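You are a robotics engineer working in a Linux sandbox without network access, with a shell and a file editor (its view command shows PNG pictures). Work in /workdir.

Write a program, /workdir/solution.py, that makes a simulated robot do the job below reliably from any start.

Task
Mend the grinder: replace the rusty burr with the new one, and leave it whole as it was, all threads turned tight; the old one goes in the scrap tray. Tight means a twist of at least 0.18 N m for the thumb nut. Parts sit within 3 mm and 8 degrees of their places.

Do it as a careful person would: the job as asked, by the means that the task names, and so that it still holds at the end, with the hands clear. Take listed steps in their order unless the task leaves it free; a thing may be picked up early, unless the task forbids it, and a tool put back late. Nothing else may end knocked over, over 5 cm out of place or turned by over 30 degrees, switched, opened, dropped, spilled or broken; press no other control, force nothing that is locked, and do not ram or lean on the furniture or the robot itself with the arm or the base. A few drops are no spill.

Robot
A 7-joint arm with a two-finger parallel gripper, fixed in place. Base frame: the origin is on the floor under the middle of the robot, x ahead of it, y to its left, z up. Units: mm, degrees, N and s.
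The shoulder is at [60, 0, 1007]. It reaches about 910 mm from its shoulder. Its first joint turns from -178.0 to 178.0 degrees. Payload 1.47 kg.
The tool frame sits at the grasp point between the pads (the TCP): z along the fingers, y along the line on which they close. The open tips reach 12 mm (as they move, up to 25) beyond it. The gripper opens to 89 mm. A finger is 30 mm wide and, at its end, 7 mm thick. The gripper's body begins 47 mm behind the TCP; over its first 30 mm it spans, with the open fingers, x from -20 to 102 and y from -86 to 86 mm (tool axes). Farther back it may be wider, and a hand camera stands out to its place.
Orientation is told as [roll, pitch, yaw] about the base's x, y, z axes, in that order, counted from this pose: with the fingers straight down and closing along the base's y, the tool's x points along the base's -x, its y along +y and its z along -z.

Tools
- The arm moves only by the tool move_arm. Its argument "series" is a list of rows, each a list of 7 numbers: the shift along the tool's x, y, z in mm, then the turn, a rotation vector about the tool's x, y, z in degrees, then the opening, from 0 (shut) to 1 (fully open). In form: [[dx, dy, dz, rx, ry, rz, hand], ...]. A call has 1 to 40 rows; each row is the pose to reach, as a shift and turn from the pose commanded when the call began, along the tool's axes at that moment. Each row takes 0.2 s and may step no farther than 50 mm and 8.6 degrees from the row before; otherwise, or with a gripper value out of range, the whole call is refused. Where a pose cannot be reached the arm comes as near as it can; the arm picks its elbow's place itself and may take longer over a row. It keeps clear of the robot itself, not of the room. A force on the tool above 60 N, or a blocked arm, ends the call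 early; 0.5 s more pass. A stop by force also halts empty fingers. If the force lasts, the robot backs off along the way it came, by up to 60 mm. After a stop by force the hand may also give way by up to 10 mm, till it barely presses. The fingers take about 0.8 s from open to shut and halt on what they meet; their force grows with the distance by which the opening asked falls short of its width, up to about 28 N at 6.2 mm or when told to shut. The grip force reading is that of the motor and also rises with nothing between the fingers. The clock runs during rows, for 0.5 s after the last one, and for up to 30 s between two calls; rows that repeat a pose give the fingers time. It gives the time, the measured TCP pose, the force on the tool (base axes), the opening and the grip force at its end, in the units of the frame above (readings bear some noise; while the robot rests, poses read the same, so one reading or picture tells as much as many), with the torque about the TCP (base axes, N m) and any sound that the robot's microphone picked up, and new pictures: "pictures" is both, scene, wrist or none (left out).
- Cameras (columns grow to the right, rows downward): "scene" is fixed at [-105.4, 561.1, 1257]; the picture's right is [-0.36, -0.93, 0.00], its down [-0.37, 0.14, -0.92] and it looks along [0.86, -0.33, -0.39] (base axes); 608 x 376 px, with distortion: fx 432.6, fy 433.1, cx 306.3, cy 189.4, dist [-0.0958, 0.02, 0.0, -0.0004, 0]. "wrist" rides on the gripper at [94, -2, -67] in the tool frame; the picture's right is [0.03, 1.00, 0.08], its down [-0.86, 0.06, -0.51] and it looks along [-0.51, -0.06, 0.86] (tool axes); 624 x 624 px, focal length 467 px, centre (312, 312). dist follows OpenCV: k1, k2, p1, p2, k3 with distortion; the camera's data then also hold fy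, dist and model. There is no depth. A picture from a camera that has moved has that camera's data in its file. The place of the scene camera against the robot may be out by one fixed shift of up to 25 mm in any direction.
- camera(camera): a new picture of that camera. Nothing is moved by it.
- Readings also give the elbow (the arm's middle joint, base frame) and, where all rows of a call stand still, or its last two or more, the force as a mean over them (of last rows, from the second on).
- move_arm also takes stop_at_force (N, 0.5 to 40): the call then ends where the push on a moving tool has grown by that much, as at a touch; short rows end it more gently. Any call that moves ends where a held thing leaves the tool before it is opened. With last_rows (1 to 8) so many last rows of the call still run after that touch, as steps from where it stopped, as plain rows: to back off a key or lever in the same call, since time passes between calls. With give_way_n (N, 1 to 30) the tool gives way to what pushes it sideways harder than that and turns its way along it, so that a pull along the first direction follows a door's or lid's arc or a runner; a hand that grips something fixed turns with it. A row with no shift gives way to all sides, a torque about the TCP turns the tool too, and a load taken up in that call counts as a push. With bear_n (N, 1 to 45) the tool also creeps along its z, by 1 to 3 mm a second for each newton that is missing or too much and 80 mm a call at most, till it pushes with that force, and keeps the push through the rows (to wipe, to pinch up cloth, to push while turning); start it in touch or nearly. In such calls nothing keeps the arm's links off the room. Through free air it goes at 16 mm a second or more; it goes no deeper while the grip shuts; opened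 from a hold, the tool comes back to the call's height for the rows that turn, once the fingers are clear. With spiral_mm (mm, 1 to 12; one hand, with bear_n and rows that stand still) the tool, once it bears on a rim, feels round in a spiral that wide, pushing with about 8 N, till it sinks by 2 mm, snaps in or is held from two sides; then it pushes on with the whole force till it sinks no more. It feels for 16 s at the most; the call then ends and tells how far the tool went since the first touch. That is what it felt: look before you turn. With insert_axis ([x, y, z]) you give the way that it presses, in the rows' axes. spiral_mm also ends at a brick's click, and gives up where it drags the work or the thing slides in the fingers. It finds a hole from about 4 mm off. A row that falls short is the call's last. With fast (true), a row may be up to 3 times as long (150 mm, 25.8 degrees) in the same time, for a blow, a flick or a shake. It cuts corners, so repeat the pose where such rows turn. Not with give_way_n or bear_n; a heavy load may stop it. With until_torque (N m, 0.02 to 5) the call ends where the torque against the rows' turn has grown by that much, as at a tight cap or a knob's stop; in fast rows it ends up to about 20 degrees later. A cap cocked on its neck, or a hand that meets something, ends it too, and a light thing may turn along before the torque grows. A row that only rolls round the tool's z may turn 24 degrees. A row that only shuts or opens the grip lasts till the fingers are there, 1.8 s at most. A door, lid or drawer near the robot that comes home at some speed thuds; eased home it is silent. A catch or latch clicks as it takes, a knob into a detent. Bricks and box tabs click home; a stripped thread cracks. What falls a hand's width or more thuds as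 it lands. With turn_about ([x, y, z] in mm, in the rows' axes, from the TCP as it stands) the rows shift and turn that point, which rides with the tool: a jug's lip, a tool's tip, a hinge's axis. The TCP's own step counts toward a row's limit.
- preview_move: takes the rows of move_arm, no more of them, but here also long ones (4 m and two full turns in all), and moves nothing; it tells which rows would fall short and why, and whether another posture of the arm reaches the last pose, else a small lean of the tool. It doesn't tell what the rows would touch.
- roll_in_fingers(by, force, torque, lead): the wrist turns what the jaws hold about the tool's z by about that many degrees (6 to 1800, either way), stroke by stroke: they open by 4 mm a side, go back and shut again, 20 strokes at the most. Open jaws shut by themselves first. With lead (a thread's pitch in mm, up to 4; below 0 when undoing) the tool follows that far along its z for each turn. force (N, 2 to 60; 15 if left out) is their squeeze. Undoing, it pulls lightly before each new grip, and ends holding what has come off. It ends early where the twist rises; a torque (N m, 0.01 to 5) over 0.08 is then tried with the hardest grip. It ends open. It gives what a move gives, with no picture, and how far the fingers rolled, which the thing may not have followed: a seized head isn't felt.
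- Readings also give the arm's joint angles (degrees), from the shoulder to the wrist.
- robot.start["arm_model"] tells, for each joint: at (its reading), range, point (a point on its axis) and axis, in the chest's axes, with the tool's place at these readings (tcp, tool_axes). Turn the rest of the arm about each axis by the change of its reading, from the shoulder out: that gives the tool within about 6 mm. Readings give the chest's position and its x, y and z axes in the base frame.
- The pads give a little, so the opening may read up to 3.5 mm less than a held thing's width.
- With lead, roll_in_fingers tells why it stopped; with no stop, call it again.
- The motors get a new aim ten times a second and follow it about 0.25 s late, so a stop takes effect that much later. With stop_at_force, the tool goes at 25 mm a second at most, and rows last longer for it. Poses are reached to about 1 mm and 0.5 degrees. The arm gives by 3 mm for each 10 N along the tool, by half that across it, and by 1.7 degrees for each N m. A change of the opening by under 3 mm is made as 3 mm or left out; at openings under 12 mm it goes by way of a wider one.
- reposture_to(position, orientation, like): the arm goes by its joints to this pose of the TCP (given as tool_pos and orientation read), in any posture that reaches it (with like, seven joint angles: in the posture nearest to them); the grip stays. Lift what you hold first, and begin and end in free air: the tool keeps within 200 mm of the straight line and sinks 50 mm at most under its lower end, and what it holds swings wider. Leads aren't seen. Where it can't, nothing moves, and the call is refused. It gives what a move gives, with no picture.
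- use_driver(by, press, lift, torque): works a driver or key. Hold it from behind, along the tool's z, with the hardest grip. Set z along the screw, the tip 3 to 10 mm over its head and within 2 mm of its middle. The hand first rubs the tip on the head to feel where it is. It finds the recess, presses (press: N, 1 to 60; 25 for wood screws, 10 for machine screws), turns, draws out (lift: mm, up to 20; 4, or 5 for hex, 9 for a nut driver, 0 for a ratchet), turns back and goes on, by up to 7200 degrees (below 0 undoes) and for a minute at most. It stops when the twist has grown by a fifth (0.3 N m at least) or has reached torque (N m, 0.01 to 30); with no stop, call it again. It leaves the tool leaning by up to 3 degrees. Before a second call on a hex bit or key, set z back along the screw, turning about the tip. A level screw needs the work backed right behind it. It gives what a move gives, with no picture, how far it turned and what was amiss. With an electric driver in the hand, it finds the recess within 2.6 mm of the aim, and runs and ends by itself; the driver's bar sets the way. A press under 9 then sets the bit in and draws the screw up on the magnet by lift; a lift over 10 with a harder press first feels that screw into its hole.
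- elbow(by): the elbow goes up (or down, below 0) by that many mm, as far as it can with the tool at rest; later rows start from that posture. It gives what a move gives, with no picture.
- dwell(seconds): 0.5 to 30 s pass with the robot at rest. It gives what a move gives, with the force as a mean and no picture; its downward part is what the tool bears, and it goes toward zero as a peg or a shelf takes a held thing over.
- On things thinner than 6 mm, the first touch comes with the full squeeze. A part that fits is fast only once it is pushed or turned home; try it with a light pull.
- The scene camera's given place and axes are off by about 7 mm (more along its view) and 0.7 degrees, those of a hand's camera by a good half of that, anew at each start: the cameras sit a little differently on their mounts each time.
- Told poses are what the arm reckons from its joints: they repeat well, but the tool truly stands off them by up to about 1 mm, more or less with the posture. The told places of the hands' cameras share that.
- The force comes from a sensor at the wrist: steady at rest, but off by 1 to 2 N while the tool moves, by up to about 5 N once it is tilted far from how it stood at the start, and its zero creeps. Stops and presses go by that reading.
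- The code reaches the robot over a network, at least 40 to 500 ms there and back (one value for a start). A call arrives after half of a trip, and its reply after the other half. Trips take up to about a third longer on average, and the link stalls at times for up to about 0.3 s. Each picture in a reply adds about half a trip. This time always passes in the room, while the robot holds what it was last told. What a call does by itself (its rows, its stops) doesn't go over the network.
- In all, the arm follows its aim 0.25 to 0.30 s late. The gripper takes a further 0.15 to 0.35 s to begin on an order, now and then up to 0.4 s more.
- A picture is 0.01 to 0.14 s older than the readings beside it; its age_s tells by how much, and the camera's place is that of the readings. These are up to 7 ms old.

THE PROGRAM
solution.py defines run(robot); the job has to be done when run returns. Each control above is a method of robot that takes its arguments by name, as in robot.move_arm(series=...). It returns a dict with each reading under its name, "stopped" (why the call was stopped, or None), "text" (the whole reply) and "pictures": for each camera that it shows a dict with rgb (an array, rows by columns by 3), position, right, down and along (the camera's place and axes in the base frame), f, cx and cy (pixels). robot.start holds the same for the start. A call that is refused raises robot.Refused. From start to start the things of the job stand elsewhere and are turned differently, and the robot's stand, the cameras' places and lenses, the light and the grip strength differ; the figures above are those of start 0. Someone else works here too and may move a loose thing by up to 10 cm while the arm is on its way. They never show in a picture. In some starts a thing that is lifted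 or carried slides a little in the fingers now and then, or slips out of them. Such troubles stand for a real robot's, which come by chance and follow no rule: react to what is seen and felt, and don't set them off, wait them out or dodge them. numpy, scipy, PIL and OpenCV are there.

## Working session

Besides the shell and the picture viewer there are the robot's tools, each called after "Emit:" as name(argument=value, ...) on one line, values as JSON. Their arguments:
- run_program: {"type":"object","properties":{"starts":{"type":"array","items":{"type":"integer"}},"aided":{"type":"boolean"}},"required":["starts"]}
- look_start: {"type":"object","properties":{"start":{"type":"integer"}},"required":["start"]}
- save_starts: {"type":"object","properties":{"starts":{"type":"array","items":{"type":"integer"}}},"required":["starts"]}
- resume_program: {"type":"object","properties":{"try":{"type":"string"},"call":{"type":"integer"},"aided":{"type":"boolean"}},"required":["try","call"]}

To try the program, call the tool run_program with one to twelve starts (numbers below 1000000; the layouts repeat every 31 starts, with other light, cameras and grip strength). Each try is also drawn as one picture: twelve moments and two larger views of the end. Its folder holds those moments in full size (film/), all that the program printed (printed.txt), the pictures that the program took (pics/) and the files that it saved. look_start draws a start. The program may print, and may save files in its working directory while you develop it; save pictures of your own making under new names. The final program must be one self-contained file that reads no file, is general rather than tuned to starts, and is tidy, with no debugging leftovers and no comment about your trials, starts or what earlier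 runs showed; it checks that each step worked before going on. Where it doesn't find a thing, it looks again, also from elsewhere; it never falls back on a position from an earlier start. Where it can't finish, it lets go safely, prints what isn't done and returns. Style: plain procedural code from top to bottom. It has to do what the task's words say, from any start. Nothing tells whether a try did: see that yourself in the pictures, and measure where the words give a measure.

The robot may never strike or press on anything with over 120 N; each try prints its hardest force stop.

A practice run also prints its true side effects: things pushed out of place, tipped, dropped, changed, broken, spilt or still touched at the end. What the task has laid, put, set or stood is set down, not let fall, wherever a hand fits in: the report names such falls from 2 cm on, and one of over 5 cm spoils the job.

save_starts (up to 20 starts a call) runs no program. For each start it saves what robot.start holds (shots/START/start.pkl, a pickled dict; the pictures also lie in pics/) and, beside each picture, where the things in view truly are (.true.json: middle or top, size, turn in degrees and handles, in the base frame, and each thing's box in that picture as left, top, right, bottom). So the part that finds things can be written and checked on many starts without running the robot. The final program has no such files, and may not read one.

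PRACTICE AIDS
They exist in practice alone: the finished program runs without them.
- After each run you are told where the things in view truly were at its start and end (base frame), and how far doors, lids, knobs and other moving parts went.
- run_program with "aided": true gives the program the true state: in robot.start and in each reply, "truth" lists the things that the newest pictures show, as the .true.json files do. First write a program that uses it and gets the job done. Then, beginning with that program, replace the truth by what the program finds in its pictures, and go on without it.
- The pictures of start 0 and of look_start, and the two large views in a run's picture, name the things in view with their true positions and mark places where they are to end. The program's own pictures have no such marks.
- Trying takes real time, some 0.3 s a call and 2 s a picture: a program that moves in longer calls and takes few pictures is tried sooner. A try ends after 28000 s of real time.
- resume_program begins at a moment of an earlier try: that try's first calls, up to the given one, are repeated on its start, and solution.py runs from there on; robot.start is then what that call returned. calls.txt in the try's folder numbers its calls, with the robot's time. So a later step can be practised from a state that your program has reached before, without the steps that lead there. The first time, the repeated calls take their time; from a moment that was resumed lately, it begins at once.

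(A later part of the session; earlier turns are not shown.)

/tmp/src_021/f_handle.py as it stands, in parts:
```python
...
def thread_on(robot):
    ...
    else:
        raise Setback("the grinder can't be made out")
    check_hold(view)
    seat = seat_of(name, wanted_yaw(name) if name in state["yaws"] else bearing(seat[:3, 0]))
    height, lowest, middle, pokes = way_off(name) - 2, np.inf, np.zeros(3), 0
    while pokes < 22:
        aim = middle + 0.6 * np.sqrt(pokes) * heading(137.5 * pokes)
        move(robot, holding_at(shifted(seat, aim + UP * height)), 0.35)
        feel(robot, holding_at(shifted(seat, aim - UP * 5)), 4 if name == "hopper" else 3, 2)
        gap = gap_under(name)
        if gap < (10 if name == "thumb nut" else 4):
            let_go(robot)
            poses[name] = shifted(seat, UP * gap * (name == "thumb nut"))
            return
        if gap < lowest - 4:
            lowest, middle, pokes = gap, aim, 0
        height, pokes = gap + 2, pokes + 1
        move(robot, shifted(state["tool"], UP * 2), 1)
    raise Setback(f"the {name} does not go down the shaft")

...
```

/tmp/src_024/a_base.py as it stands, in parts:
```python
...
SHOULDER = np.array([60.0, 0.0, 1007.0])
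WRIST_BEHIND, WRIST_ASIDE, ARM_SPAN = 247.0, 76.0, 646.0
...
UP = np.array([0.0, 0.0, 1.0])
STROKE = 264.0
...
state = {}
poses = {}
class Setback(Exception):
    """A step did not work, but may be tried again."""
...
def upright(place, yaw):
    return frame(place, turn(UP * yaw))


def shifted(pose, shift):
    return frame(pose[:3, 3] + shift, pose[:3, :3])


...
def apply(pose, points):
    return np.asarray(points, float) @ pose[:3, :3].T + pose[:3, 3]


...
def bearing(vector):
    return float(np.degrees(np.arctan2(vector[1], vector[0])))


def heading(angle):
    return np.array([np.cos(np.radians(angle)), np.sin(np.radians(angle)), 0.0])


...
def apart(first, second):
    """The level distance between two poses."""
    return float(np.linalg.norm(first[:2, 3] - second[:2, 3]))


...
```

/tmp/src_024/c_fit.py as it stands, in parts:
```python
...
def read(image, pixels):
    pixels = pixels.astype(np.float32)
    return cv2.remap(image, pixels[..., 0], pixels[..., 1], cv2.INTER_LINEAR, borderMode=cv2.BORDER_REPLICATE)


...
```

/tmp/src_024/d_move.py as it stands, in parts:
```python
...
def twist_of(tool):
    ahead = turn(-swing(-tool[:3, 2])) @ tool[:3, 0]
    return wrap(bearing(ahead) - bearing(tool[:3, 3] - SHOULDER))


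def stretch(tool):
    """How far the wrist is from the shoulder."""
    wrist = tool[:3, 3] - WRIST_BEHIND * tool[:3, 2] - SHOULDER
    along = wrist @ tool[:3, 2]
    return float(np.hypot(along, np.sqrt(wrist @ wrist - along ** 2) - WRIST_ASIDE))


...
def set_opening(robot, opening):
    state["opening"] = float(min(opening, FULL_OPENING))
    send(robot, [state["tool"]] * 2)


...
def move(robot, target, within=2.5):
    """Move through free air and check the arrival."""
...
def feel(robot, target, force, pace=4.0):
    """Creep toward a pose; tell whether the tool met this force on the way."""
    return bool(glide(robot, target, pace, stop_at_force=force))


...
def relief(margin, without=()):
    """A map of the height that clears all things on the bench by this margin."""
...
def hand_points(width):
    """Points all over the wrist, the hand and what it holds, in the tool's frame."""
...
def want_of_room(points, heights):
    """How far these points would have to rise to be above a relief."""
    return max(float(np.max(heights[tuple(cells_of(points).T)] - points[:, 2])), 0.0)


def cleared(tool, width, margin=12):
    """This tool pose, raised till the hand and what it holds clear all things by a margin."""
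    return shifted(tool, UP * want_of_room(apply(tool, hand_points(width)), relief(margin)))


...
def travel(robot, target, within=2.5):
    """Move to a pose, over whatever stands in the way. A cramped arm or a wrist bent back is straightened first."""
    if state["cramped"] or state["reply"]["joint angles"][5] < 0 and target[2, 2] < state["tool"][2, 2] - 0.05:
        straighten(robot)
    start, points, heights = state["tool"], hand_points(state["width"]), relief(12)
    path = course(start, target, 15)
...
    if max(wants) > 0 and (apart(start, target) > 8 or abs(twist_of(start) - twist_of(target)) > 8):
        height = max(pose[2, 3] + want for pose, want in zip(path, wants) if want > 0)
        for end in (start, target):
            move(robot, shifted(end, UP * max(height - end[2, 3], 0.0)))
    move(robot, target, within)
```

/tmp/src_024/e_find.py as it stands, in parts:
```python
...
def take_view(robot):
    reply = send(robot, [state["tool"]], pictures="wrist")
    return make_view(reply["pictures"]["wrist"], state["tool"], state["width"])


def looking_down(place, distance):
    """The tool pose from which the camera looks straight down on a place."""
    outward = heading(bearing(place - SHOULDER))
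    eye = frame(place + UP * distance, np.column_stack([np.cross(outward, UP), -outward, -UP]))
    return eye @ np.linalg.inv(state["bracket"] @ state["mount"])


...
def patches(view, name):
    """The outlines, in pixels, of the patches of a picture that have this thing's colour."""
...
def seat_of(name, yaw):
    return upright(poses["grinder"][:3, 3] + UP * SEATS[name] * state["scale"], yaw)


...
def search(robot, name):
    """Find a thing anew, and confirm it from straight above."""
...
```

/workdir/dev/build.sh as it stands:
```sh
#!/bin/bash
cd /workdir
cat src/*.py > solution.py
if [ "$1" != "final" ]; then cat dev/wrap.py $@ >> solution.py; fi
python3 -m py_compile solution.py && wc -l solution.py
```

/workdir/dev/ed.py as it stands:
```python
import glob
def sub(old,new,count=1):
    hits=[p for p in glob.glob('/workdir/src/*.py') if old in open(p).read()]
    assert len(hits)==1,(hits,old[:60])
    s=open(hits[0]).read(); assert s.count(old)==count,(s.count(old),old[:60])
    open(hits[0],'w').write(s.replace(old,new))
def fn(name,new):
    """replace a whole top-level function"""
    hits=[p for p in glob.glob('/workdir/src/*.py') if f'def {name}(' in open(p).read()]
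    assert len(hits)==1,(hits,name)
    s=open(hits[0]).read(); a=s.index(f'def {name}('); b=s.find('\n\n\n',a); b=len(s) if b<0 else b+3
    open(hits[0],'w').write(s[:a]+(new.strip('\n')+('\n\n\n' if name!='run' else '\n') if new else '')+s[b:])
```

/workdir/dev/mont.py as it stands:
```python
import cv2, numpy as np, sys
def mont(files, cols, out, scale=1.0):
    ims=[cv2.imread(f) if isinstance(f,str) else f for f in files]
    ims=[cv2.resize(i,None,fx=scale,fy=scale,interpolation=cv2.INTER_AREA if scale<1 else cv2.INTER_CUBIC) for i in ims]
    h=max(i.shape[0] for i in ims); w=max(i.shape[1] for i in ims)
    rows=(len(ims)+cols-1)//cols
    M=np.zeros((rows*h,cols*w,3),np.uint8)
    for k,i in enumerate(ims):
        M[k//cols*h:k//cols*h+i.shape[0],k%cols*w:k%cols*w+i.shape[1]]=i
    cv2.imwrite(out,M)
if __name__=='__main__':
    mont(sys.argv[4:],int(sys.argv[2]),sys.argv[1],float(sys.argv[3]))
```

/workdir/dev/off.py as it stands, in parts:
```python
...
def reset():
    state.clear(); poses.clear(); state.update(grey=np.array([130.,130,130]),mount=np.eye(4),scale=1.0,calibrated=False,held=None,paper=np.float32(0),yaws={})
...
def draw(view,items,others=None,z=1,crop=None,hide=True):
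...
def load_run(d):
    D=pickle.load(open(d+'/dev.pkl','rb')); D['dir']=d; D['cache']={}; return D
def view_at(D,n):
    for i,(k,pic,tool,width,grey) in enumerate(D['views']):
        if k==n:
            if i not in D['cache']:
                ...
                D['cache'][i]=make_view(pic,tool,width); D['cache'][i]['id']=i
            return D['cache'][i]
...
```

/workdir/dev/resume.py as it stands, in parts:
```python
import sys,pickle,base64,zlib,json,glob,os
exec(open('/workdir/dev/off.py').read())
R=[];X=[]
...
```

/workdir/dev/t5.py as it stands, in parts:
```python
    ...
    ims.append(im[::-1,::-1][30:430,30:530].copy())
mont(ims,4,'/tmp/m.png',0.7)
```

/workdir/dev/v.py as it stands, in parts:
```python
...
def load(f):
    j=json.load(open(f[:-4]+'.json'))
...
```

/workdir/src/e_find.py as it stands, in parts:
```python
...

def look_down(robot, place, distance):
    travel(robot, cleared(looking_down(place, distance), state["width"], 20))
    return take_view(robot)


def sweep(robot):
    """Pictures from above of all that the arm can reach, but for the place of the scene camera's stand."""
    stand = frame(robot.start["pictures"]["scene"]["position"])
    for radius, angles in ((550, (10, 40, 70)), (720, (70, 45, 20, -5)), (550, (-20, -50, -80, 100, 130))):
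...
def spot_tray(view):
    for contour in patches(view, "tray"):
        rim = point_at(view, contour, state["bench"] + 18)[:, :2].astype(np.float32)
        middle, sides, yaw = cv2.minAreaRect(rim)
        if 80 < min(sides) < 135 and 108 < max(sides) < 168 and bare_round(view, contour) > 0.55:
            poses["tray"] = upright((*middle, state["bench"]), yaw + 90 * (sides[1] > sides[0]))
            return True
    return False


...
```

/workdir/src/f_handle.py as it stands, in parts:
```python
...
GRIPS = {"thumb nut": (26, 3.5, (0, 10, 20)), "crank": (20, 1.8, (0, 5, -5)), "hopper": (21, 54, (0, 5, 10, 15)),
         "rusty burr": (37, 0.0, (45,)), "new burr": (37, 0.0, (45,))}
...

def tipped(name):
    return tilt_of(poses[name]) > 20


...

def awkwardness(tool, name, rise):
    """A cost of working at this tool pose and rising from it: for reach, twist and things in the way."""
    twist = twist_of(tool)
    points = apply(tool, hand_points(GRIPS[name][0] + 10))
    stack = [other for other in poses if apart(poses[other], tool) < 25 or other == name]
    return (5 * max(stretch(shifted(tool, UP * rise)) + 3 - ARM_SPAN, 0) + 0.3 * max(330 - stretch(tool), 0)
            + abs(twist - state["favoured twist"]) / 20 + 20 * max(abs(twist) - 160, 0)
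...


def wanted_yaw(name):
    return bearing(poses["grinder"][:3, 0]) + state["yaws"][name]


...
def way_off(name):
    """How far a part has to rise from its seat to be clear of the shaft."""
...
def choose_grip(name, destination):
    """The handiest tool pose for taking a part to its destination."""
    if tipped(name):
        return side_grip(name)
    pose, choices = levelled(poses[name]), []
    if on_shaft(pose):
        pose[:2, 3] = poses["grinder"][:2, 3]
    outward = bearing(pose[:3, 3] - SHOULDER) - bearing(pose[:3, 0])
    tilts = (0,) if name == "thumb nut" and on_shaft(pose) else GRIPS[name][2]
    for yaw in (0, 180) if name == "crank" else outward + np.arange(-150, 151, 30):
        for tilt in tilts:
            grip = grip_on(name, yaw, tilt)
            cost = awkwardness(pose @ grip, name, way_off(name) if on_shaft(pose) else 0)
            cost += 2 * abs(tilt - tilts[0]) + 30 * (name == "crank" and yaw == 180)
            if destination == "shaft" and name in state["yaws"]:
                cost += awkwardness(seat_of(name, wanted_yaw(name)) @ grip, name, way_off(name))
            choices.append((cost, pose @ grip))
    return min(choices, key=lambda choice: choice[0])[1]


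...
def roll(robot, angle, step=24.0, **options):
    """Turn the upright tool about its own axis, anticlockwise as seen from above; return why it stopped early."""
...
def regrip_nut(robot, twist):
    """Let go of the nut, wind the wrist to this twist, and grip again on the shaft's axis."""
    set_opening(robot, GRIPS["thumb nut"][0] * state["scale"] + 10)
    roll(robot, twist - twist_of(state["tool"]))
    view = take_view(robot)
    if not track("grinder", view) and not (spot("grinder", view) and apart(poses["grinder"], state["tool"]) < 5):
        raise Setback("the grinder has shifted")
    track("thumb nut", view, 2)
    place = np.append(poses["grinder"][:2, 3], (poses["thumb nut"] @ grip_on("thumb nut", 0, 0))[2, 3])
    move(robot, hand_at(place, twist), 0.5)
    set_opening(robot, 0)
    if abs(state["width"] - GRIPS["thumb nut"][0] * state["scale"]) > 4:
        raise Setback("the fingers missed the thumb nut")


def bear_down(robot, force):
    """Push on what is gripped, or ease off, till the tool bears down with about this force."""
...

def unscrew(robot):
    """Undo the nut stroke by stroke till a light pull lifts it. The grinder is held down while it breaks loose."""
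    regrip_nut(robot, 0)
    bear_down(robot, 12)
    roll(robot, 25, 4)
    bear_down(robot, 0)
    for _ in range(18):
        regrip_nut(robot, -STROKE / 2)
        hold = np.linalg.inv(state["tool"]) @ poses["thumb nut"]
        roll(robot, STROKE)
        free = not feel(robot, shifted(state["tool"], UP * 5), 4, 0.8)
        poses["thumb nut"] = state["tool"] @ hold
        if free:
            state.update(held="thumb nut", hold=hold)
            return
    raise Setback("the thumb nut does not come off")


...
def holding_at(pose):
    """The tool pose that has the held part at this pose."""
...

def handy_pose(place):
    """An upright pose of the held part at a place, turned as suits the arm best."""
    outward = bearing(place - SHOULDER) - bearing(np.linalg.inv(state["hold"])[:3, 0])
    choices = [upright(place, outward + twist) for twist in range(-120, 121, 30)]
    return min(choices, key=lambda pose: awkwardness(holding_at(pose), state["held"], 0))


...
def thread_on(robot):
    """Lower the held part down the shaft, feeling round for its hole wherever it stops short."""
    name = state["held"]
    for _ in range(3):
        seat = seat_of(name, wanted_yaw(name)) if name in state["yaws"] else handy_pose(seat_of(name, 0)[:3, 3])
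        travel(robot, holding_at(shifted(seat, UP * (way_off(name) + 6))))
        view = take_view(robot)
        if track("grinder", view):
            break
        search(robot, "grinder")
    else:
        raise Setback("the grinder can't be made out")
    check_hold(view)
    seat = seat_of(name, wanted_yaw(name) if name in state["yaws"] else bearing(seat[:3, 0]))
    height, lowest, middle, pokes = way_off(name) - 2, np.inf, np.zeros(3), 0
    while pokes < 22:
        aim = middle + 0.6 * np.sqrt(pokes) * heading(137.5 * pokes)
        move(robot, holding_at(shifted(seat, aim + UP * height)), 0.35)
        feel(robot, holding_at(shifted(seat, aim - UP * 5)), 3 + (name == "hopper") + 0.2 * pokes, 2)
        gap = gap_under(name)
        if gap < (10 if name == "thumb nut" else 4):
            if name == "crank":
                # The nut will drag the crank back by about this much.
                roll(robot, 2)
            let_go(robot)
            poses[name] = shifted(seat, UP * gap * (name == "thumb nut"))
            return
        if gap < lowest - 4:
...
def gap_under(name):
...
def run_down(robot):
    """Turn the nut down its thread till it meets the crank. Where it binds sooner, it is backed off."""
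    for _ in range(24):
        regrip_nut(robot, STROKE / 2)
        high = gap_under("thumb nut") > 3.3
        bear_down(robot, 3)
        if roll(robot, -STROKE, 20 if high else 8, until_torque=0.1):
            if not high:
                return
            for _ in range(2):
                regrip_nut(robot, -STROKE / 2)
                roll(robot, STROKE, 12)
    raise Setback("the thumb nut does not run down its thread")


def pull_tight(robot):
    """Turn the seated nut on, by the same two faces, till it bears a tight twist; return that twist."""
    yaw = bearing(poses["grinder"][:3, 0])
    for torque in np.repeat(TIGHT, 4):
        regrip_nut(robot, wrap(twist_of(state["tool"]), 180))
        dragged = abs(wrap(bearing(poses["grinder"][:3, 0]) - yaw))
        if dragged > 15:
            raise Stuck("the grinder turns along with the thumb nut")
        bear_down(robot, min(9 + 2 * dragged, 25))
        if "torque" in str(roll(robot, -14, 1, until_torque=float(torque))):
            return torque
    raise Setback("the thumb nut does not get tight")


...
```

```bash
cd /workdir && awk '$1>=346 && $1<=381' runs/024_start16/moves.txt | dev/c 190; grep -v "track grinder True\|track thumb nut True\|feel False" runs/024_start19/log.txt | cut -c1-160 | sed -n 126,150p
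```

```text
346   610 2  [597.8,423.4,922.3] [0.1,-0.2,166.7] F [0.0,0.0,-0.2] T [-0.02,0.02,0.02] w 34.0 J [43,51,-11,50,8,80,48] 
347   610 1  [597.8,423.5,922.4] [0.1,-0.2,166.2] F [0.2,-0.1,-0.3] T [0.0,0.04,0.03] w 34.0 J [43,51,-11,50,8,80,49] 
348   611 1 pic [597.8,423.4,922.3] [0.1,-0.2,166.2] F [0.2,-0.2,-0.1] T [0.01,0.05,0.03] w 34.0 J [43,51,-11,50,8,80,49] 
349   612 1  [598.2,424.6,921.0] [0.1,-0.2,166.2] F [0.3,-0.3,-0.1] T [0.03,0.06,0.03] w 34.0 J [43,51,-11,50,8,80,49] 
350   613 1  [596.9,423.9,922.4] [0.1,-0.2,166.2] F [-0.1,-0.1,-0.2] T [0.0,0.0,0.03] w 34.0 J [43,50,-11,50,8,80,49] 
351   614 1  [596.6,423.7,921.0] [-0.3,0.3,166.2] F [-0.1,-0.2,-0.3] T [0.01,0.01,0.03] w 34.0 J [44,49,-11,53,8,78,49] 
352   615 2  [596.7,423.8,922.4] [-0.3,0.3,166.2] F [0.2,0.1,0.0] T [-0.02,0.02,0.05] w 24.0 J [44,49,-11,53,8,78,49] 
353   616 2  [596.6,423.8,922.4] [-0.4,0.3,166.2] F [-0.8,-0.8,4.9] T [-0.05,0.11,0.05] w 24.0 J [44,49,-11,53,8,78,49] 
354   617 2  [596.6,423.8,922.4] [-0.4,0.4,166.2] F [-1.9,-1.4,7.4] T [-0.12,0.12,0.05] w 24.0 J [44,49,-11,53,8,78,49] 
355   622 14 {'until_torque': 0.3} [596.7,424.0,922.2] [-0.5,0.5,152.7] F [-1.5,-1.0,7.5] T [-0.13,0.16,0.17] w 24.0 J [45,49,-13,53,10,78,62] 
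356   624 2  [596.7,424.0,922.2] [-0.5,0.5,152.6] F [-0.1,0.0,-0.2] T [-0.01,0.01,0.03] w 34.0 J [45,49,-13,53,10,78,62] 
357   625 1  [596.8,424.0,916.4] [-0.5,0.5,152.6] F [-0.1,-0.2,-0.2] T [0.01,0.01,0.04] w 34.0 J [45,49,-13,54,10,77,62] 
358   625 1 pic [596.8,423.8,916.6] [-0.5,0.5,152.6] F [-0.1,-0.1,-0.1] T [0.0,0.01,0.02] w 34.0 J [45,49,-13,54,10,77,62] 
359   626 1  [597.7,423.4,921.4] [0.0,-0.3,152.3] F [0.2,-0.3,-0.6] T [0.04,0.04,0.02] w 34.0 J [44,50,-13,50,10,80,62] 
360   627 1  [597.5,424.0,922.0] [0.5,-0.2,152.8] F [0.1,-0.2,0.1] T [0.01,0.04,0.03] w 34.0 J [44,51,-13,49,10,81,62] 
361   628 1  [597.2,424.1,920.9] [-0.1,0.2,152.8] F [-0.2,-0.1,-0.2] T [0.0,-0.01,0.03] w 34.0 J [44,50,-13,52,10,79,62] 
362   629 2  [597.1,423.8,921.0] [-0.1,0.2,152.8] F [-1.1,-1.4,0.1] T [0.01,-0.01,0.04] w 24.0 J [44,50,-13,52,10,79,62] 
363   630 2  [597.1,423.8,921.0] [-0.1,0.2,152.8] F [-3.2,-3.7,4.2] T [0.0,0.06,0.04] w 24.0 J [44,50,-13,52,10,79,62] 
364   631 2  [597.1,423.8,921.0] [-0.2,0.3,152.8] F [-2.3,-2.2,5.8] T [-0.04,0.09,0.04] w 24.0 J [45,50,-13,52,10,79,62] 
365   632 2  [597.1,423.8,921.0] [-0.2,0.3,152.8] F [-4.3,-4.6,7.5] T [-0.03,0.12,0.06] w 24.0 J [44,50,-13,52,10,79,62] 
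366   637 14 {'until_torque': 0.3} [597.3,423.8,920.4] [-0.6,0.1,139.2] F [-1.9,-2.5,6.6] T [-0.13,0.03,0.19] w 24.0 J [46,50,-15,53,11,78,74] 
367   639 2  [597.2,423.8,920.5] [-0.6,0.1,139.2] F [0.1,-0.1,-0.4] T [0.0,0.04,0.03] w 33.6 J [46,50,-15,53,11,78,74] 
368   640 1  [597.5,424.1,914.4] [-0.6,0.1,138.7] F [0.0,-0.3,-0.3] T [0.03,0.01,0.03] w 33.6 J [46,50,-15,54,12,77,75] 
369   641 1 pic [597.4,424.0,914.6] [-0.6,0.1,138.7] F [0.0,-0.2,-0.3] T [0.02,0.02,0.03] w 33.6 J [46,50,-15,54,12,77,75] 
370   642 1  [597.0,424.1,921.7] [0.1,-0.1,139.2] F [0.1,-0.1,-0.4] T [0.0,0.04,0.03] w 33.6 J [45,51,-14,51,11,80,75] 
371   644 2  [597.7,424.2,920.8] [0.3,0.0,139.2] F [3.0,0.4,-0.2] T [0.06,0.0,0.04] w 24.0 J [45,51,-15,50,11,80,75] 
372   645 2  [597.6,424.2,920.8] [0.2,0.1,139.2] F [2.5,-0.7,1.8] T [0.02,0.05,0.04] w 24.0 J [45,51,-15,50,11,80,75] 
373   646 2  [597.6,424.2,920.8] [0.1,0.1,139.2] F [-1.1,-2.5,5.9] T [-0.01,0.04,0.01] w 24.0 J [45,51,-14,50,11,80,75] 
374   647 2  [597.6,424.2,920.8] [0.0,0.1,139.2] F [0.8,-2.2,6.8] T [0.01,0.06,0.03] w 24.0 J [45,51,-15,51,11,80,75] 
375   652 14 {'until_torque': 0.3} [597.3,424.6,919.6] [0.1,0.5,125.4] F [-1.6,-2.3,5.6] T [0.01,0.03,0.12] w 24.0 J [46,51,-17,50,13,80,88] 
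376   655 2  [597.7,424.2,918.1] [0.4,0.1,124.9] F [0.4,-0.9,-0.7] T [0.1,0.07,0.03] w 33.6 J [46,52,-17,50,13,80,88] 
377   657 8  [603.6,417.0,917.7] [0.3,-0.7,-55.1] F [5.6,-8.0,3.7] T [-0.07,-0.14,-0.16] w 33.6 J [31,50,13,52,-11,79,-83] 
378   658 1 pic [603.8,416.8,917.4] [0.3,-0.8,-55.2] F [5.9,-7.8,3.5] T [-0.07,-0.12,-0.17] w 33.6 J [31,50,13,52,-11,79,-83] 
379   661 2  [609.8,406.9,910.7] [-0.2,-1.9,-55.7] F [3.5,-4.7,-3.7] T [-0.09,0.02,-0.1] w 42.4 J [31,50,13,52,-12,79,-83] 
380   662 3  [597.7,423.7,956.0] [-0.2,-0.4,-54.4] F [0.0,-0.3,-0.2] T [0.03,0.02,0.03] w 42.4 J [33,52,14,41,-11,87,-84] 
381   664 1  [607.8,440.3,967.5] [3.1,0.4,-53.9] F [0.0,-0.6,-0.2] T [0.07,0.02,0.04] w 88.8 J [34,56,14,33,-11,88,-84] 
463   784        check_hold q0.94 hold [-0.  -0.1 27. ] [ 0.1 -0.   0. ] (341.7 507.3 778.6 y60.7 t0.2) TRUE [363.0, 545.0] z778.0 y61.0 t0
465   789        feel True tool-target [ 0.   0.4 12.1] F [-0.1, -0.2, 0.3]
467   792    > search crank
469   796      spot crank True (340.7 507.4 746.2 y61.1 t0.0) TRUE [362.0, 546.0] z746.0 y61.0 t0
471   799      spot crank True (340.6 507.2 746.2 y61.1 t0.0) TRUE [362.0, 546.0] z746.0 y61.0 t0
473   803    track crank True q0.86 (340.9 507.3 746.2 y61.1 t0.0) TRUE [362.0, 546.0] z746.0 y61.0 t0
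480   813    grasp crank w 17.6 q0.94 hold [ 0.7 -0.  28.1] [-0.1  0.   0. ] TRUE [362.0, 546.0] z746.0 y61.0 t0
481   815    > thread_on
482   817      SETBACK the crank slipped out of the fingers
482   817    > free_the_hand
484   820    > search crank
486   824      spot crank True (337.2 493.3 746.2 y58.0 t0.0) TRUE [360.0, 530.0] z746.0 y58.0 t0
488   828      spot crank True (337.0 493.5 746.2 y57.9 t0.0) TRUE [360.0, 530.0] z746.0 y58.0 t0
490   832    track crank True q0.86 (337.0 493.3 746.2 y57.9 t0.0) TRUE [360.0, 530.0] z746.0 y58.0 t0
497   842    grasp crank w 17.6 q0.93 hold [ 0.8 -0.1 27.3] [ 0.2 -0.1 -0. ] TRUE [360.0, 531.0] z746.0 y57.0 t0
498   844    > thread_on
501   851      check_hold q0.93 hold [ 0.8 -0.1 27.3] [ 0.2 -0.1 -0. ] (473.7 398.9 922.5 y-39.9 t0.0) TRUE [507.0, 372.0] z922.0 y-39.0 t1
505   859      feel True tool-target [0.7 0.5 9.7] F [1.4, 1.1, -1.3]
512   866      feel True tool-target [ 0.8 -0.1 10.4] F [3.0, 1.4, -2.3]
519   874      feel True tool-target [0.6 1.  6.5] F [4.0, 3.4, -2.1]
524   881    track crank True q0.75 (473.7 398.8 886.8 y-40.1 t3.9) TRUE [507.0, 371.0] z881.0 y-40.0 t4
524   881  > transfer thumb nut shaft
532   897    grasp thumb nut w 24.4 q0.96 hold [ 0.4 -0.2 29.2] [-0.  -0.4  0. ] TRUE [656.0, 331.0] z746.0 y-13.0 t0
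533   898    > thread_on
537   905      check_hold q0.90 hold [ 0.4 -0.2 29.2] [-0.  -0.4  0. ] (474.0 398.9 922.9 y14.1 t0.1) TRUE [474.0, 399.0] z923.0 y32.0 t0
```

```bash
cd /workdir && awk '($1>=205 && $1<=211)||($1>=253 && $1<=269)' runs/024_start19/moves.txt | dev/c 170; cat > dev/t6.py <<'E'
import re,glob,sys
for d in sorted(glob.glob('/workdir/runs/%s_*'%sys.argv[1])):
    M={int(l.split()[0]):l for l in open(d+'/moves.txt')}; o=[]; L=open(d+'/log.txt').read().split('\n'); cur=''
    for l in L:
        if '> transfer' in l: cur=l.split('transfer')[1]
        if 'burr' in cur and ('grasp' in l or 'check_hold' in l):
            J=eval(re.search(r'J (\[.*?\])',M[int(l.split()[0])])[1]); o.append('%s%s'%('g' if 'grasp' in l else 'p',J[2:]))
    print(d[-7:],' '.join(o).replace(', ',','))
E
python3 dev/t6.py 024; python3 dev/t6.py 021; python3 -c "
import pickle,glob
s=pickle.load(open(glob.glob('/workdir/shots/*/start.pkl')[0],'rb')); print(s['arm_model'])"
```

```text
205   397 1 pic [311.2,426.1,773.5] [0.1,44.9,178.6] F [0.3,-0.5,3.5] T [-0.06,0.14,-0.05] w 34.4 J [74,24,-1,128,-76,44,139] 
206   399 5 {'sf': 8} [311.6,426.1,784.7] [0.0,44.8,178.6] F [-0.2,0.0,-0.5] T [0.03,0.07,-0.01] w 34.4 J [73,22,0,128,-75,45,137] 
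207   401 8  [311.3,425.8,952.0] [0.0,44.8,178.6] F [0.0,0.1,-1.0] T [0.01,0.03,-0.03] w 34.4 J [72,1,4,128,-56,55,112] 
208   404 10  [464.5,394.1,949.6] [0.3,45.2,-135.9] F [-1.7,1.1,-3.0] T [0.01,-0.13,-0.11] w 34.4 J [44,4,-6,137,-39,-8,34] 
209   405 1  [473.6,387.5,958.1] [0.4,45.4,-136.4] F [1.9,-1.5,2.7] T [-0.06,0.29,0.07] w 34.4 J [30,3,8,138,-28,-7,24] 
210   406 1  [459.2,396.4,941.8] [-0.5,43.6,-135.6] F [-3.2,1.9,-4.6] T [0.0,-0.3,-0.23] w 34.4 J [28,4,12,139,-26,-7,22] 
211   408 4 {'sf': 8} [464.9,393.4,958.2] [-0.4,44.3,-136.2] F [1.8,-0.5,-0.6] T [0.0,0.17,0.09] w 34.4 J [17,2,25,139,-12,-5,10] 
253   483 5 {'sf': 8} [399.0,524.2,784.1] [0.3,45.0,-122.6] F [0.0,0.0,-1.0] T [-0.02,0.03,-0.02] w 33.9 J [78,41,-29,123,-30,-30,38] 
254   485 8  [400.0,524.9,951.8] [0.1,44.7,-122.8] F [-0.4,-0.1,-1.0] T [-0.01,-0.01,-0.04] w 33.9 J [38,14,15,124,-39,-2,33] 
255   488 7  [468.0,391.2,953.7] [0.1,45.5,-136.1] F [1.0,-1.0,0.5] T [0.02,0.16,0.11] w 33.9 J [31,3,6,137,-40,-7,35] 
256   489 1 pic [467.5,391.7,954.4] [0.2,45.6,-136.0] F [-0.1,-1.0,1.3] T [-0.04,0.14,0.03] w 33.9 J [31,3,5,137,-41,-7,35] 
257   491 6  [467.3,392.1,1083.2] [0.3,45.2,-136.0] F [-0.1,-0.1,-0.9] T [-0.01,0.02,-0.02] w 33.9 J [11,-12,33,129,17,16,-13] 
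258   494 reposture_to 0  [435.2,360.1,1086.3] [-0.1,-0.2,-136.0] F [0.0,0.2,-0.9] T [-0.02,0.03,-0.02] w 33.9 J [42,9,2,87,0,85,0] 
259   495 6  [438.6,367.0,1064.5] [4.4,29.6,-136.1] F [-0.2,0.2,-0.5] T [-0.05,0.04,-0.03] w 33.9 J [41,-11,4,124,-7,38,7] 
260   496 1 pic [438.7,367.1,1064.3] [4.3,29.5,-136.1] F [-0.2,0.1,-0.6] T [-0.03,0.03,-0.03] w 33.9 J [42,-11,4,124,-7,38,7] 
261   499 3  [438.0,368.3,1006.5] [4.4,29.9,-136.6] F [-0.1,0.0,-0.2] T [-0.04,0.06,-0.02] w 33.9 J [40,-8,5,131,-10,28,11] 
262   500 1 pic [437.9,368.5,1006.4] [4.4,29.9,-136.6] F [-0.2,-0.1,-0.3] T [-0.01,0.05,-0.02] w 33.9 J [40,-8,5,131,-10,28,11] 
263   502 3  [466.0,392.0,951.5] [0.0,45.2,-136.0] F [-0.1,-0.9,-0.8] T [0.05,0.04,0.05] w 33.9 J [40,3,2,140,-9,-8,8] 
264   503 1 pic [470.1,388.5,951.9] [-0.1,45.2,-136.5] F [1.5,-1.3,-0.3] T [0.02,0.13,0.06] w 33.9 J [39,3,2,140,-9,-8,8] 
265   504 1  [465.4,394.0,943.7] [0.0,44.9,-135.7] F [0.1,-0.1,-1.2] T [-0.02,0.0,-0.04] w 33.9 J [44,4,-2,140,-9,-9,7] 
266   506 1  [464.5,394.7,943.4] [0.3,45.3,-135.5] F [-1.2,0.4,-1.2] T [-0.02,-0.06,-0.08] w 33.9 J [50,4,-7,140,-7,-10,6] 
267   507 1  [465.6,392.9,943.4] [0.1,44.8,-136.1] F [-1.2,0.8,-0.7] T [-0.07,-0.02,-0.09] w 33.9 J [49,4,-6,140,-7,-9,6] 
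268   509 40 {'sf': 3.0} [469.1,390.5,938.1] [0.1,44.8,-136.4] F [-0.4,-0.4,-0.7] T [0.01,0.02,-0.01] w 33.9 J [48,5,-6,140,-7,-10,6] stopped in row 8: the force on the t
269   511 1  [467.5,390.9,939.5] [0.1,44.8,-136.4] F [0.2,0.0,-0.8] T [-0.03,0.07,0.0] w 33.9 J [50,4,-7,140,-6,-9,6] 
start10 g[-12,127,-19,-19,19] p[11,130,10,-27,-12] g[-36,138,44,-23,15] p[22,93,150,-23,-152]
start11 g[10,129,66,45,-127] p[11,131,10,-29,-12] g[0,140,1,-40,0] p[-27,127,-57,53,112]
start12 g[-8,137,-7,-23,8] p[1,118,2,-20,-2] g[70,135,-60,28,-48] p[48,128,-65,0,54]
start14 g[-5,131,-6,-22,6] p[4,102,13,-14,-13] g[-2,133,61,-38,-12] p[29,101,137,-19,-140]
start15 g[31,128,37,-25,-40] p[-1,101,2,-12,-1] g[-60,135,-31,16,114] p[-1,131,-9,-8,8]
start16 g[-1,116,-6,-14,5] p[-2,122,-3,-22,3] g[-31,137,50,-25,8] p[27,80,142,-26,-150]
start17 g[64,126,-127,24,96] p[58,124,-135,24,103] g[53,130,-94,70,145] p[41,126,-95,-1,82]
start18 g[-21,142,-16,-25,16] p[23,138,18,-31,-21] g[7,112,108,-54,-32] p[26,113,149,-16,-148]
start19 g[20,140,17,-26,-18] g[34,139,29,-28,-31] p[-10,131,-8,-28,11] g[-1,128,-76,44,139] p[0,113,0,-17,0] g[-9,110,-15,-21,17] g[-29,122,-29,-32,38] p[2,140,-9,-8,8]
start20 g[31,135,28,-28,-31] p[2,106,7,-16,-7] g[-24,132,-17,-37,24] p[-9,136,-25,-10,23]
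start21 g[11,129,15,-21,-16] p[-1,109,-3,-16,3] g[41,108,-47,-6,-12] p[12,125,-49,-4,42]
start23 g[4,125,7,-19,-8] p[-1,108,-1,-17,2] g[-30,137,44,-27,15] p[26,95,138,-22,-141]
_start0 g[-5,114,-17,-13,17] p[-5,105,-12,-14,14] g[-41,98,-27,-1,76] p[5,113,-16,0,14]
_start1 g[-30,124,-57,41,119] p[10,115,18,-19,-20] g[-12,137,-9,-36,12] p[-1,120,-56,56,109]
start13 g[-4,112,-11,-13,11] g[-4,112,-14,-13,14] p[3,134,2,-29,-2] g[-13,127,-11,-32,15] p[2,112,-12,0,10]
_start2 g[-7,120,-12,-18,12] p[-7,116,-6,-22,9] g[-17,117,-19,-28,25] p[2,120,-22,-5,19]
start22 g[-23,134,-24,-25,26] p[-26,136,-19,-34,24] g[10,129,-54,62,152] p[6,133,-28,-6,25]
_start3 g[-14,112,-34,-16,35] p[-9,105,-26,-17,27] g[-7,70,-40,70,125] p[12,112,-37,-1,30]
_start4 g[26,142,21,-28,-22] p[20,115,32,-23,-36] g[-43,97,31,1,28] p[-17,142,2,-9,-1]
_start5 g[-10,113,-32,-14,32] p[-11,142,-7,-32,9] g[1,128,-114,26,142] p[14,111,-42,1,35]
_start6 g[-24,120,-42,-19,45] p[-21,124,-24,-25,28] g[23,111,-130,-39,45] p[-24,89,-149,-24,154]
_start7 g[21,129,95,19,-124] p[2,113,4,-18,-5] g[22,119,98,-62,-22] p[24,112,108,-44,-77]
_start8 g[36,116,-128,8,111] p[34,115,-141,11,123] g[-16,109,124,-42,-40] p[21,104,147,-17,-147]
_start9 g[-3,120,-5,-17,6] p[-4,119,-4,-22,6] g[58,69,-18,39,-74] p[4,118,-27,-3,23] p[-28,131,-100,17,133] g[-35,140,39,-26,22] p[26,89,137,-22,-143]
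{'at': [-44.13, -15.72, 22.49, 115.56, 6.06, 79.05, 156.45], 'range': [[-175.0, 175.0], [-116.0, 118.0], [-175.0, 175.0], [-3.0, 181.0], [-175.0, 175.0], [-95.0, 178.0], [-175.0, 175.0]], 'point': [[60.0, 0.0, 0.0], [60.0, 0.0, 0.0], [3.0, 55.3, 282.0], [50.5, 37.2, 295.2], [375.4, -95.6, 305.9], [375.4, -95.6, 305.9], [445.1, -126.0, 209.0]], 'axis': [[0.0, 0.0, 1.0], [0.6963, 0.7177, 0.0], [-0.1945, 0.1887, 0.9626], [0.3791, 0.9195, -0.1036], [0.9, -0.3924, -0.1895], [0.3997, 0.9167, 0.0001], [0.0004, -0.0001, -1.0]], 'slides': [False, False, False, False, False, False, False], 'tcp': [445.2, -126.0, 59.2], 'tool_axes': [[-1.0, 0.0002, -0.0004], [0.0002, 1.0, -0.0001], [0.0004, -0.0001, -1.0]]}
```

```bash
cd /workdir && cat > dev/t7.py <<'E'
import re,glob,sys,numpy as np
R=[]
for d in sorted(glob.glob('/workdir/runs/%s_*'%sys.argv[1])):
    prev=None
    for l in open(d+'/moves.txt'):
        m=re.search(r"\} (\[.*?\]) (\[.*?\]) F (\[.*?\]) T (\[.*?\]) w (\S+) J (\[.*?\])",l); p,o,F,T,w,J=[np.array(eval(x)) for x in m.groups()]
        tilt=np.degrees(np.arccos(np.cos(np.radians(o[0]))*np.cos(np.radians(o[1]))))
        if 'pictures' in l and prev is not None: R.append((tilt,J[5],np.linalg.norm(p-prev),p[2]))
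        prev=p
R=np.array(R)
for nm,s in (('vert',R[:,0]<20),('look',(R[:,0]>20)&(R[:,0]<40)),('lean',R[:,0]>40)):
    for a,b in ((-99,-20),(-20,-10),(-10,0),(0,10),(10,20),(20,30),(30,200)):
        k=s&(R[:,1]>=a)&(R[:,1]<b)
        if k.any(): print(nm,(a,b),k.sum(),np.round(np.percentile(R[k,2],[50,90,100]),2))
E
python3 dev/t7.py 02[14]
```

```text
vert (20, 30) 5 [0.3  0.45 0.55]
vert (30, 200) 1089 [0.3  0.67 1.78]
look (-99, -20) 2 [0.31 0.38 0.4 ]
look (-20, -10) 24 [0.44 0.99 1.4 ]
look (-10, 0) 61 [0.45 0.81 1.82]
look (0, 10) 99 [0.46 0.85 1.05]
look (10, 20) 63 [0.46 1.   1.93]
look (20, 30) 63 [0.45 0.73 1.14]
look (30, 200) 180 [0.57 1.71 2.45]
lean (-99, -20) 44 [0.12 0.53 0.79]
lean (-20, -10) 25 [0.3 0.8 1.1]
lean (-10, 0) 13 [0.41 1.16 5.41]
lean (0, 10) 6 [0.46 0.79 1.  ]
lean (10, 20) 4 [0.21 1.04 1.31]
lean (20, 30) 4 [0.2  0.45 0.52]
lean (30, 200) 9 [0.   0.24 0.28]
```

```bash
cd /workdir && diff -rq src /tmp/src_024; cat > /tmp/e.py <<'E'
exec(open('/workdir/dev/ed.py').read())
fn('awkwardness','''
def awkwardness(tool, name, rise):
    """A cost of working at this tool pose and rising from it: for reach, twist, a straight wrist and obstacles."""
    twist = twist_of(tool)
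    forearm = 0.6 * heading(bearing(tool[:3, 3] - SHOULDER)) - 0.8 * UP
    bend = np.degrees(np.arccos(min(tool[:3, 2] @ forearm, 1)))
    points = apply(tool, hand_points(GRIPS[name][0] + 10))
    stack = [other for other in poses if apart(poses[other], tool) < 25 or other == name]
    return (5 * max(stretch(shifted(tool, UP * rise)) + 3 - ARM_SPAN, 0) + 0.3 * max(330 - stretch(tool), 0)
            + abs(twist - state["favoured twist"]) / 20 + 20 * max(abs(twist) - 160, 0) + 2 * max(33 - bend, 0)
            + 10 * min(want_of_room(points, relief(6, stack)), 30))
''')
sub("np.arange(-150, 151, 30)","np.arange(-150, 151, 15)")
sub('''    choices = [upright(place, outward + twist) for twist in range(-120, 121, 30)]
    return min(choices, key=lambda pose: awkwardness(holding_at(pose), state["held"], 0))
''','''    choices = {twist: upright(place, outward + twist) for twist in range(-120, 121, 15)}
    return choices[min(choices, key=lambda twist: awkwardness(holding_at(choices[twist]), state["held"], rise)
                       + abs(twist - twist_of(state["tool"])) / 40)]
''')
sub('''def handy_pose(place):
    """An upright pose of the held part at a place, turned as suits the arm best."""''','''def handy_pose(place, rise):
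    """An upright pose of the held part at a place, turned as suits the arm best there and so much higher."""''')
sub("handy_pose(place)\n","handy_pose(place, 32)\n")
sub('''    set_opening(robot, GRIPS["thumb nut"][0] * state["scale"] + 10)
    roll(robot, twist - twist_of(state["tool"]))
''','''    set_opening(robot, GRIPS["thumb nut"][0] * state["scale"] + 10)
    move(robot, shifted(state["tool"], UP * 2), 1.5)
    if roll(robot, twist - twist_of(state["tool"]), until_torque=0.1):
        raise Setback("the open fingers met something beside the thumb nut")
''')
sub('''def unscrew(robot):''','''def turn_nut(robot, angle, step, force, **options):
    """Turn the gripped nut while bearing down on it, and ease off again; return why the turn stopped early."""
    bear_down(robot, force)
    stopped = roll(robot, angle, step, **options)
    bear_down(robot, 0)
    return stopped


def unscrew(robot):''')
sub('''    bear_down(robot, 12)
    roll(robot, 25, 4)
    bear_down(robot, 0)
''','''    turn_nut(robot, 25, 4, 12)
''')
sub('''        bear_down(robot, 3)
        if roll(robot, -STROKE, 20 if high else 8, until_torque=0.1):
''','''        if turn_nut(robot, -STROKE, 20 if high else 8, 3, until_torque=0.1):
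''')
sub('''        bear_down(robot, min(9 + 2 * dragged, 25))
        if "torque" in str(roll(robot, -14, 1, until_torque=float(torque))):
''','''        if "torque" in str(turn_nut(robot, -14, 1, min(9 + 2 * dragged, 25), until_torque=float(torque))):
''')
sub('''        seat = seat_of(name, wanted_yaw(name)) if name in state["yaws"] else handy_pose(seat_of(name, 0)[:3, 3])
''','''        seat = (seat_of(name, wanted_yaw(name)) if name in state["yaws"]
                else handy_pose(seat_of(name, 0)[:3, 3], way_off(name) + 6))
''')
sub('''3 + (name == "hopper") + 0.2 * pokes, 2)
''','''4 if name == "hopper" else 3, 2)
        if 2 < gap_under(name) < GUIDED[name] * state["scale"]:
            feel(robot, holding_at(shifted(seat, aim - UP * 2)), 9, 2)
''')
sub('''

def tipped(name):''','''# The height above its seat from which a part is guided by the shaft, so that it may be pushed home.
GUIDED = {"new burr": 55, "hopper": 14, "crank": 7, "thumb nut": 0}


def tipped(name):''')
E
python3 /tmp/e.py; sed -n 1,18p src/f_handle.py; grep -h "track tray" runs/024_start1[49]/log.txt runs/024_start16/log.txt
cat > /tmp/a.py <<'E'
exec(open('/workdir/dev/off.py').read())
import re
ims=[]
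for s in (14,19,16,18):
    reset(); d='/workdir/runs/024_start%d'%s; D=load_run(d); st,ps=pickle.loads(D['snaps'][3][2]); state.update(st); poses.update(ps)
    for l in open(d+'/log.txt'):
        if 'track tray' in l:
            v=view_at(D,int(l.split()[0])); im=draw(v,{}); cv2.polylines(im,[c.astype(np.int32) for c in patches(v,'tray')],True,(0,0,255)); ims.append(im[130:540,140:490])
mont(ims,4,'/tmp/m.png')
E
python3 /tmp/a.py
```

```text
# ---------------------------------------------------------------- taking and putting

# For each part: its width where it is gripped, the height of the pads' lowest corner, and the tool's tilts.
# A burr can only be held by its foot, and the tool leans so that the shaft passes in front of the hand.
GRIPS = {"thumb nut": (26, 3.5, (0, 10, 20)), "crank": (20, 1.8, (0, 5, -5)), "hopper": (21, 54, (0, 5, 10, 15)),
         "rusty burr": (37, 0.0, (45,)), "new burr": (37, 0.0, (45,))}
# Where each part is gripped when it lies tipped over, and its width there.
SIDES = {"thumb nut": ((0, 0, 11), 26), "crank": ((86, 0, 31), 25), "hopper": ((0, 0, 62), 22),
         "rusty burr": ((0, 0, 6), 37), "new burr": ((0, 0, 6), 37)}
# The height above its seat from which a part is guided by the shaft, so that it may be pushed home.
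GUIDED = {"new burr": 55, "hopper": 14, "crank": 7, "thumb nut": 0}


def tipped(name):
    return tilt_of(poses[name]) > 20


def width_of(name):
176   375    track tray True q0.90 (768.3 172.5 737.5 y150.4 t0.0) TRUE [776.0, 167.0] z739.0 y-30.0 t0
186   397    track tray True q1.00 (778.1 167.1 737.5 y149.6 t0.0) TRUE [776.0, 167.0] z739.0 y-30.0 t0
183   354    track tray True q0.84 (667.4 86.9 746.2 y136.4 t0.0) TRUE [672.0, 83.0] z746.0 y-43.0 t0
193   375    track tray True q0.99 (672.2 82.1 746.2 y136.5 t0.0) TRUE [672.0, 83.0] z746.0 y-43.0 t0
153   275    track tray True q0.83 (705.3 114.5 749.6 y128.8 t0.0) TRUE [710.0, 116.0] z750.0 y-52.0 t0
163   293    track tray True q0.94 (710.0 118.6 749.6 y128.8 t0.0) TRUE [710.0, 116.0] z750.0 y-52.0 t0
```

View /tmp/m.png

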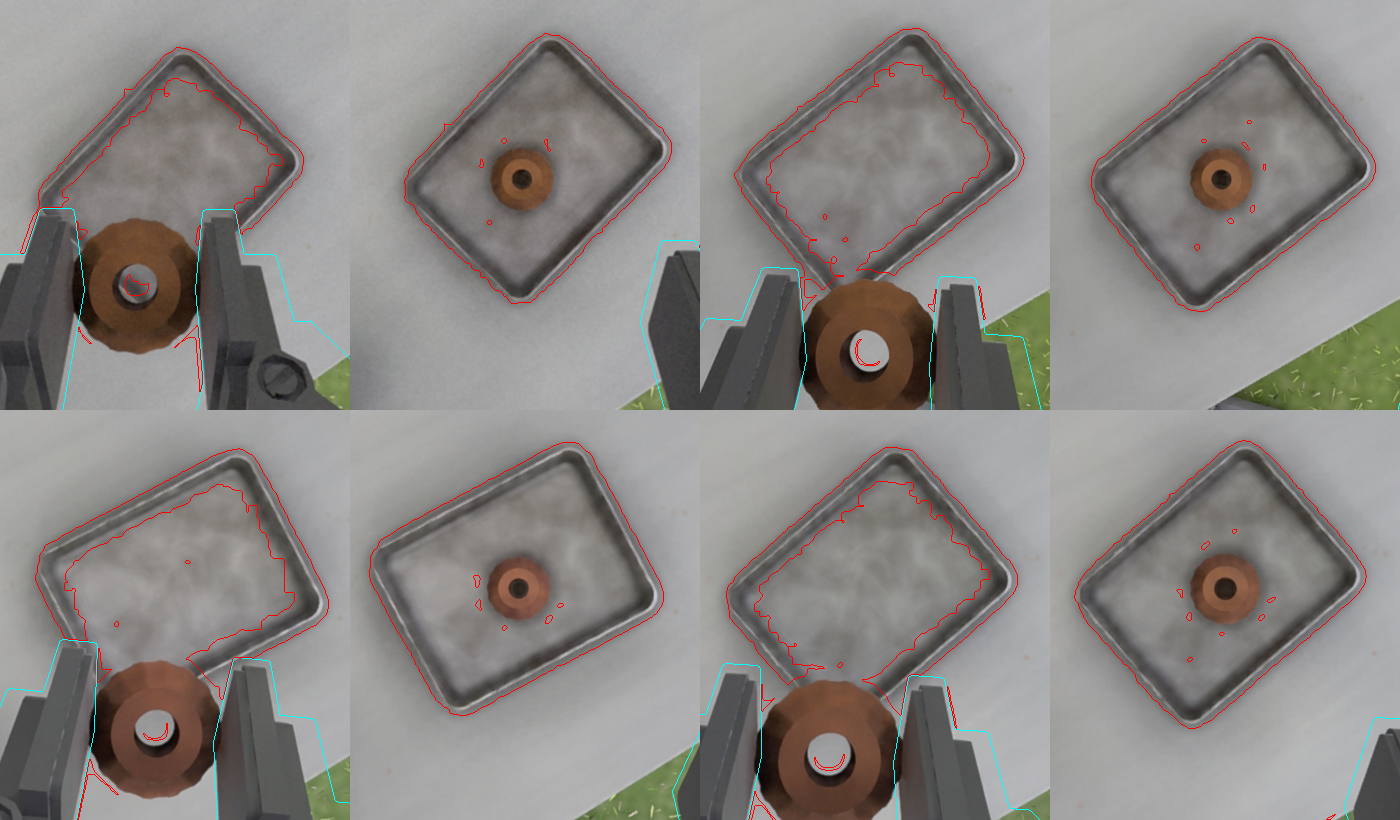

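```bash
cd /workdir && cat > /tmp/e.py <<'E'
exec(open('/workdir/dev/ed.py').read())
fn('look_down','''
def look_down(robot, place, distance):
    """A picture of a place from above, past whatever the hand holds."""
    if state["held"]:
        place = place - 0.25 * distance * heading(bearing(place - SHOULDER))
    travel(robot, cleared(looking_down(place, distance), state["width"], 20))
    return take_view(robot)
''')
sub('state["bench"] + 18)','state["bench"] + 22)')
sub('''    if state["cramped"] or state["reply"]["joint angles"][5] < 0 and target[2, 2] < state["tool"][2, 2] - 0.05:
''','''    if state["cramped"] or state["reply"]["joint angles"][5] < 8 and target[:3, 2] @ state["tool"][:3, 2] < 0.97:
''')
sub("A cramped arm or a wrist bent back is straightened first.","A cramped arm or wrist takes the plain posture first.")
E
python3 /tmp/e.py; dev/build.sh; grep -n "def travel" -A14 src/d_move.py; rm -rf /tmp/src_025; cp -r src /tmp/src_025
```

```text
1345 solution.py
170:def travel(robot, target, within=2.5):
171-    """Move to a pose, over whatever stands in the way. A cramped arm or wrist takes the plain posture first."""
172-    if state["cramped"] or state["reply"]["joint angles"][5] < 8 and target[:3, 2] @ state["tool"][:3, 2] < 0.97:
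173-        straighten(robot)
174-    start, points, heights = state["tool"], hand_points(state["width"]), relief(12)
175-    path = course(start, target, 15)
176-    wants = [want_of_room(apply(pose, points), heights) for pose in path]
177-    if max(wants) > 0 and (apart(start, target) > 8 or abs(twist_of(start) - twist_of(target)) > 8):
178-        height = max(pose[2, 3] + want for pose, want in zip(path, wants) if want > 0)
179-        for end in (start, target):
180-            move(robot, shifted(end, UP * max(height - end[2, 3], 0.0)))
181-    move(robot, target, within)
182-
183-
```

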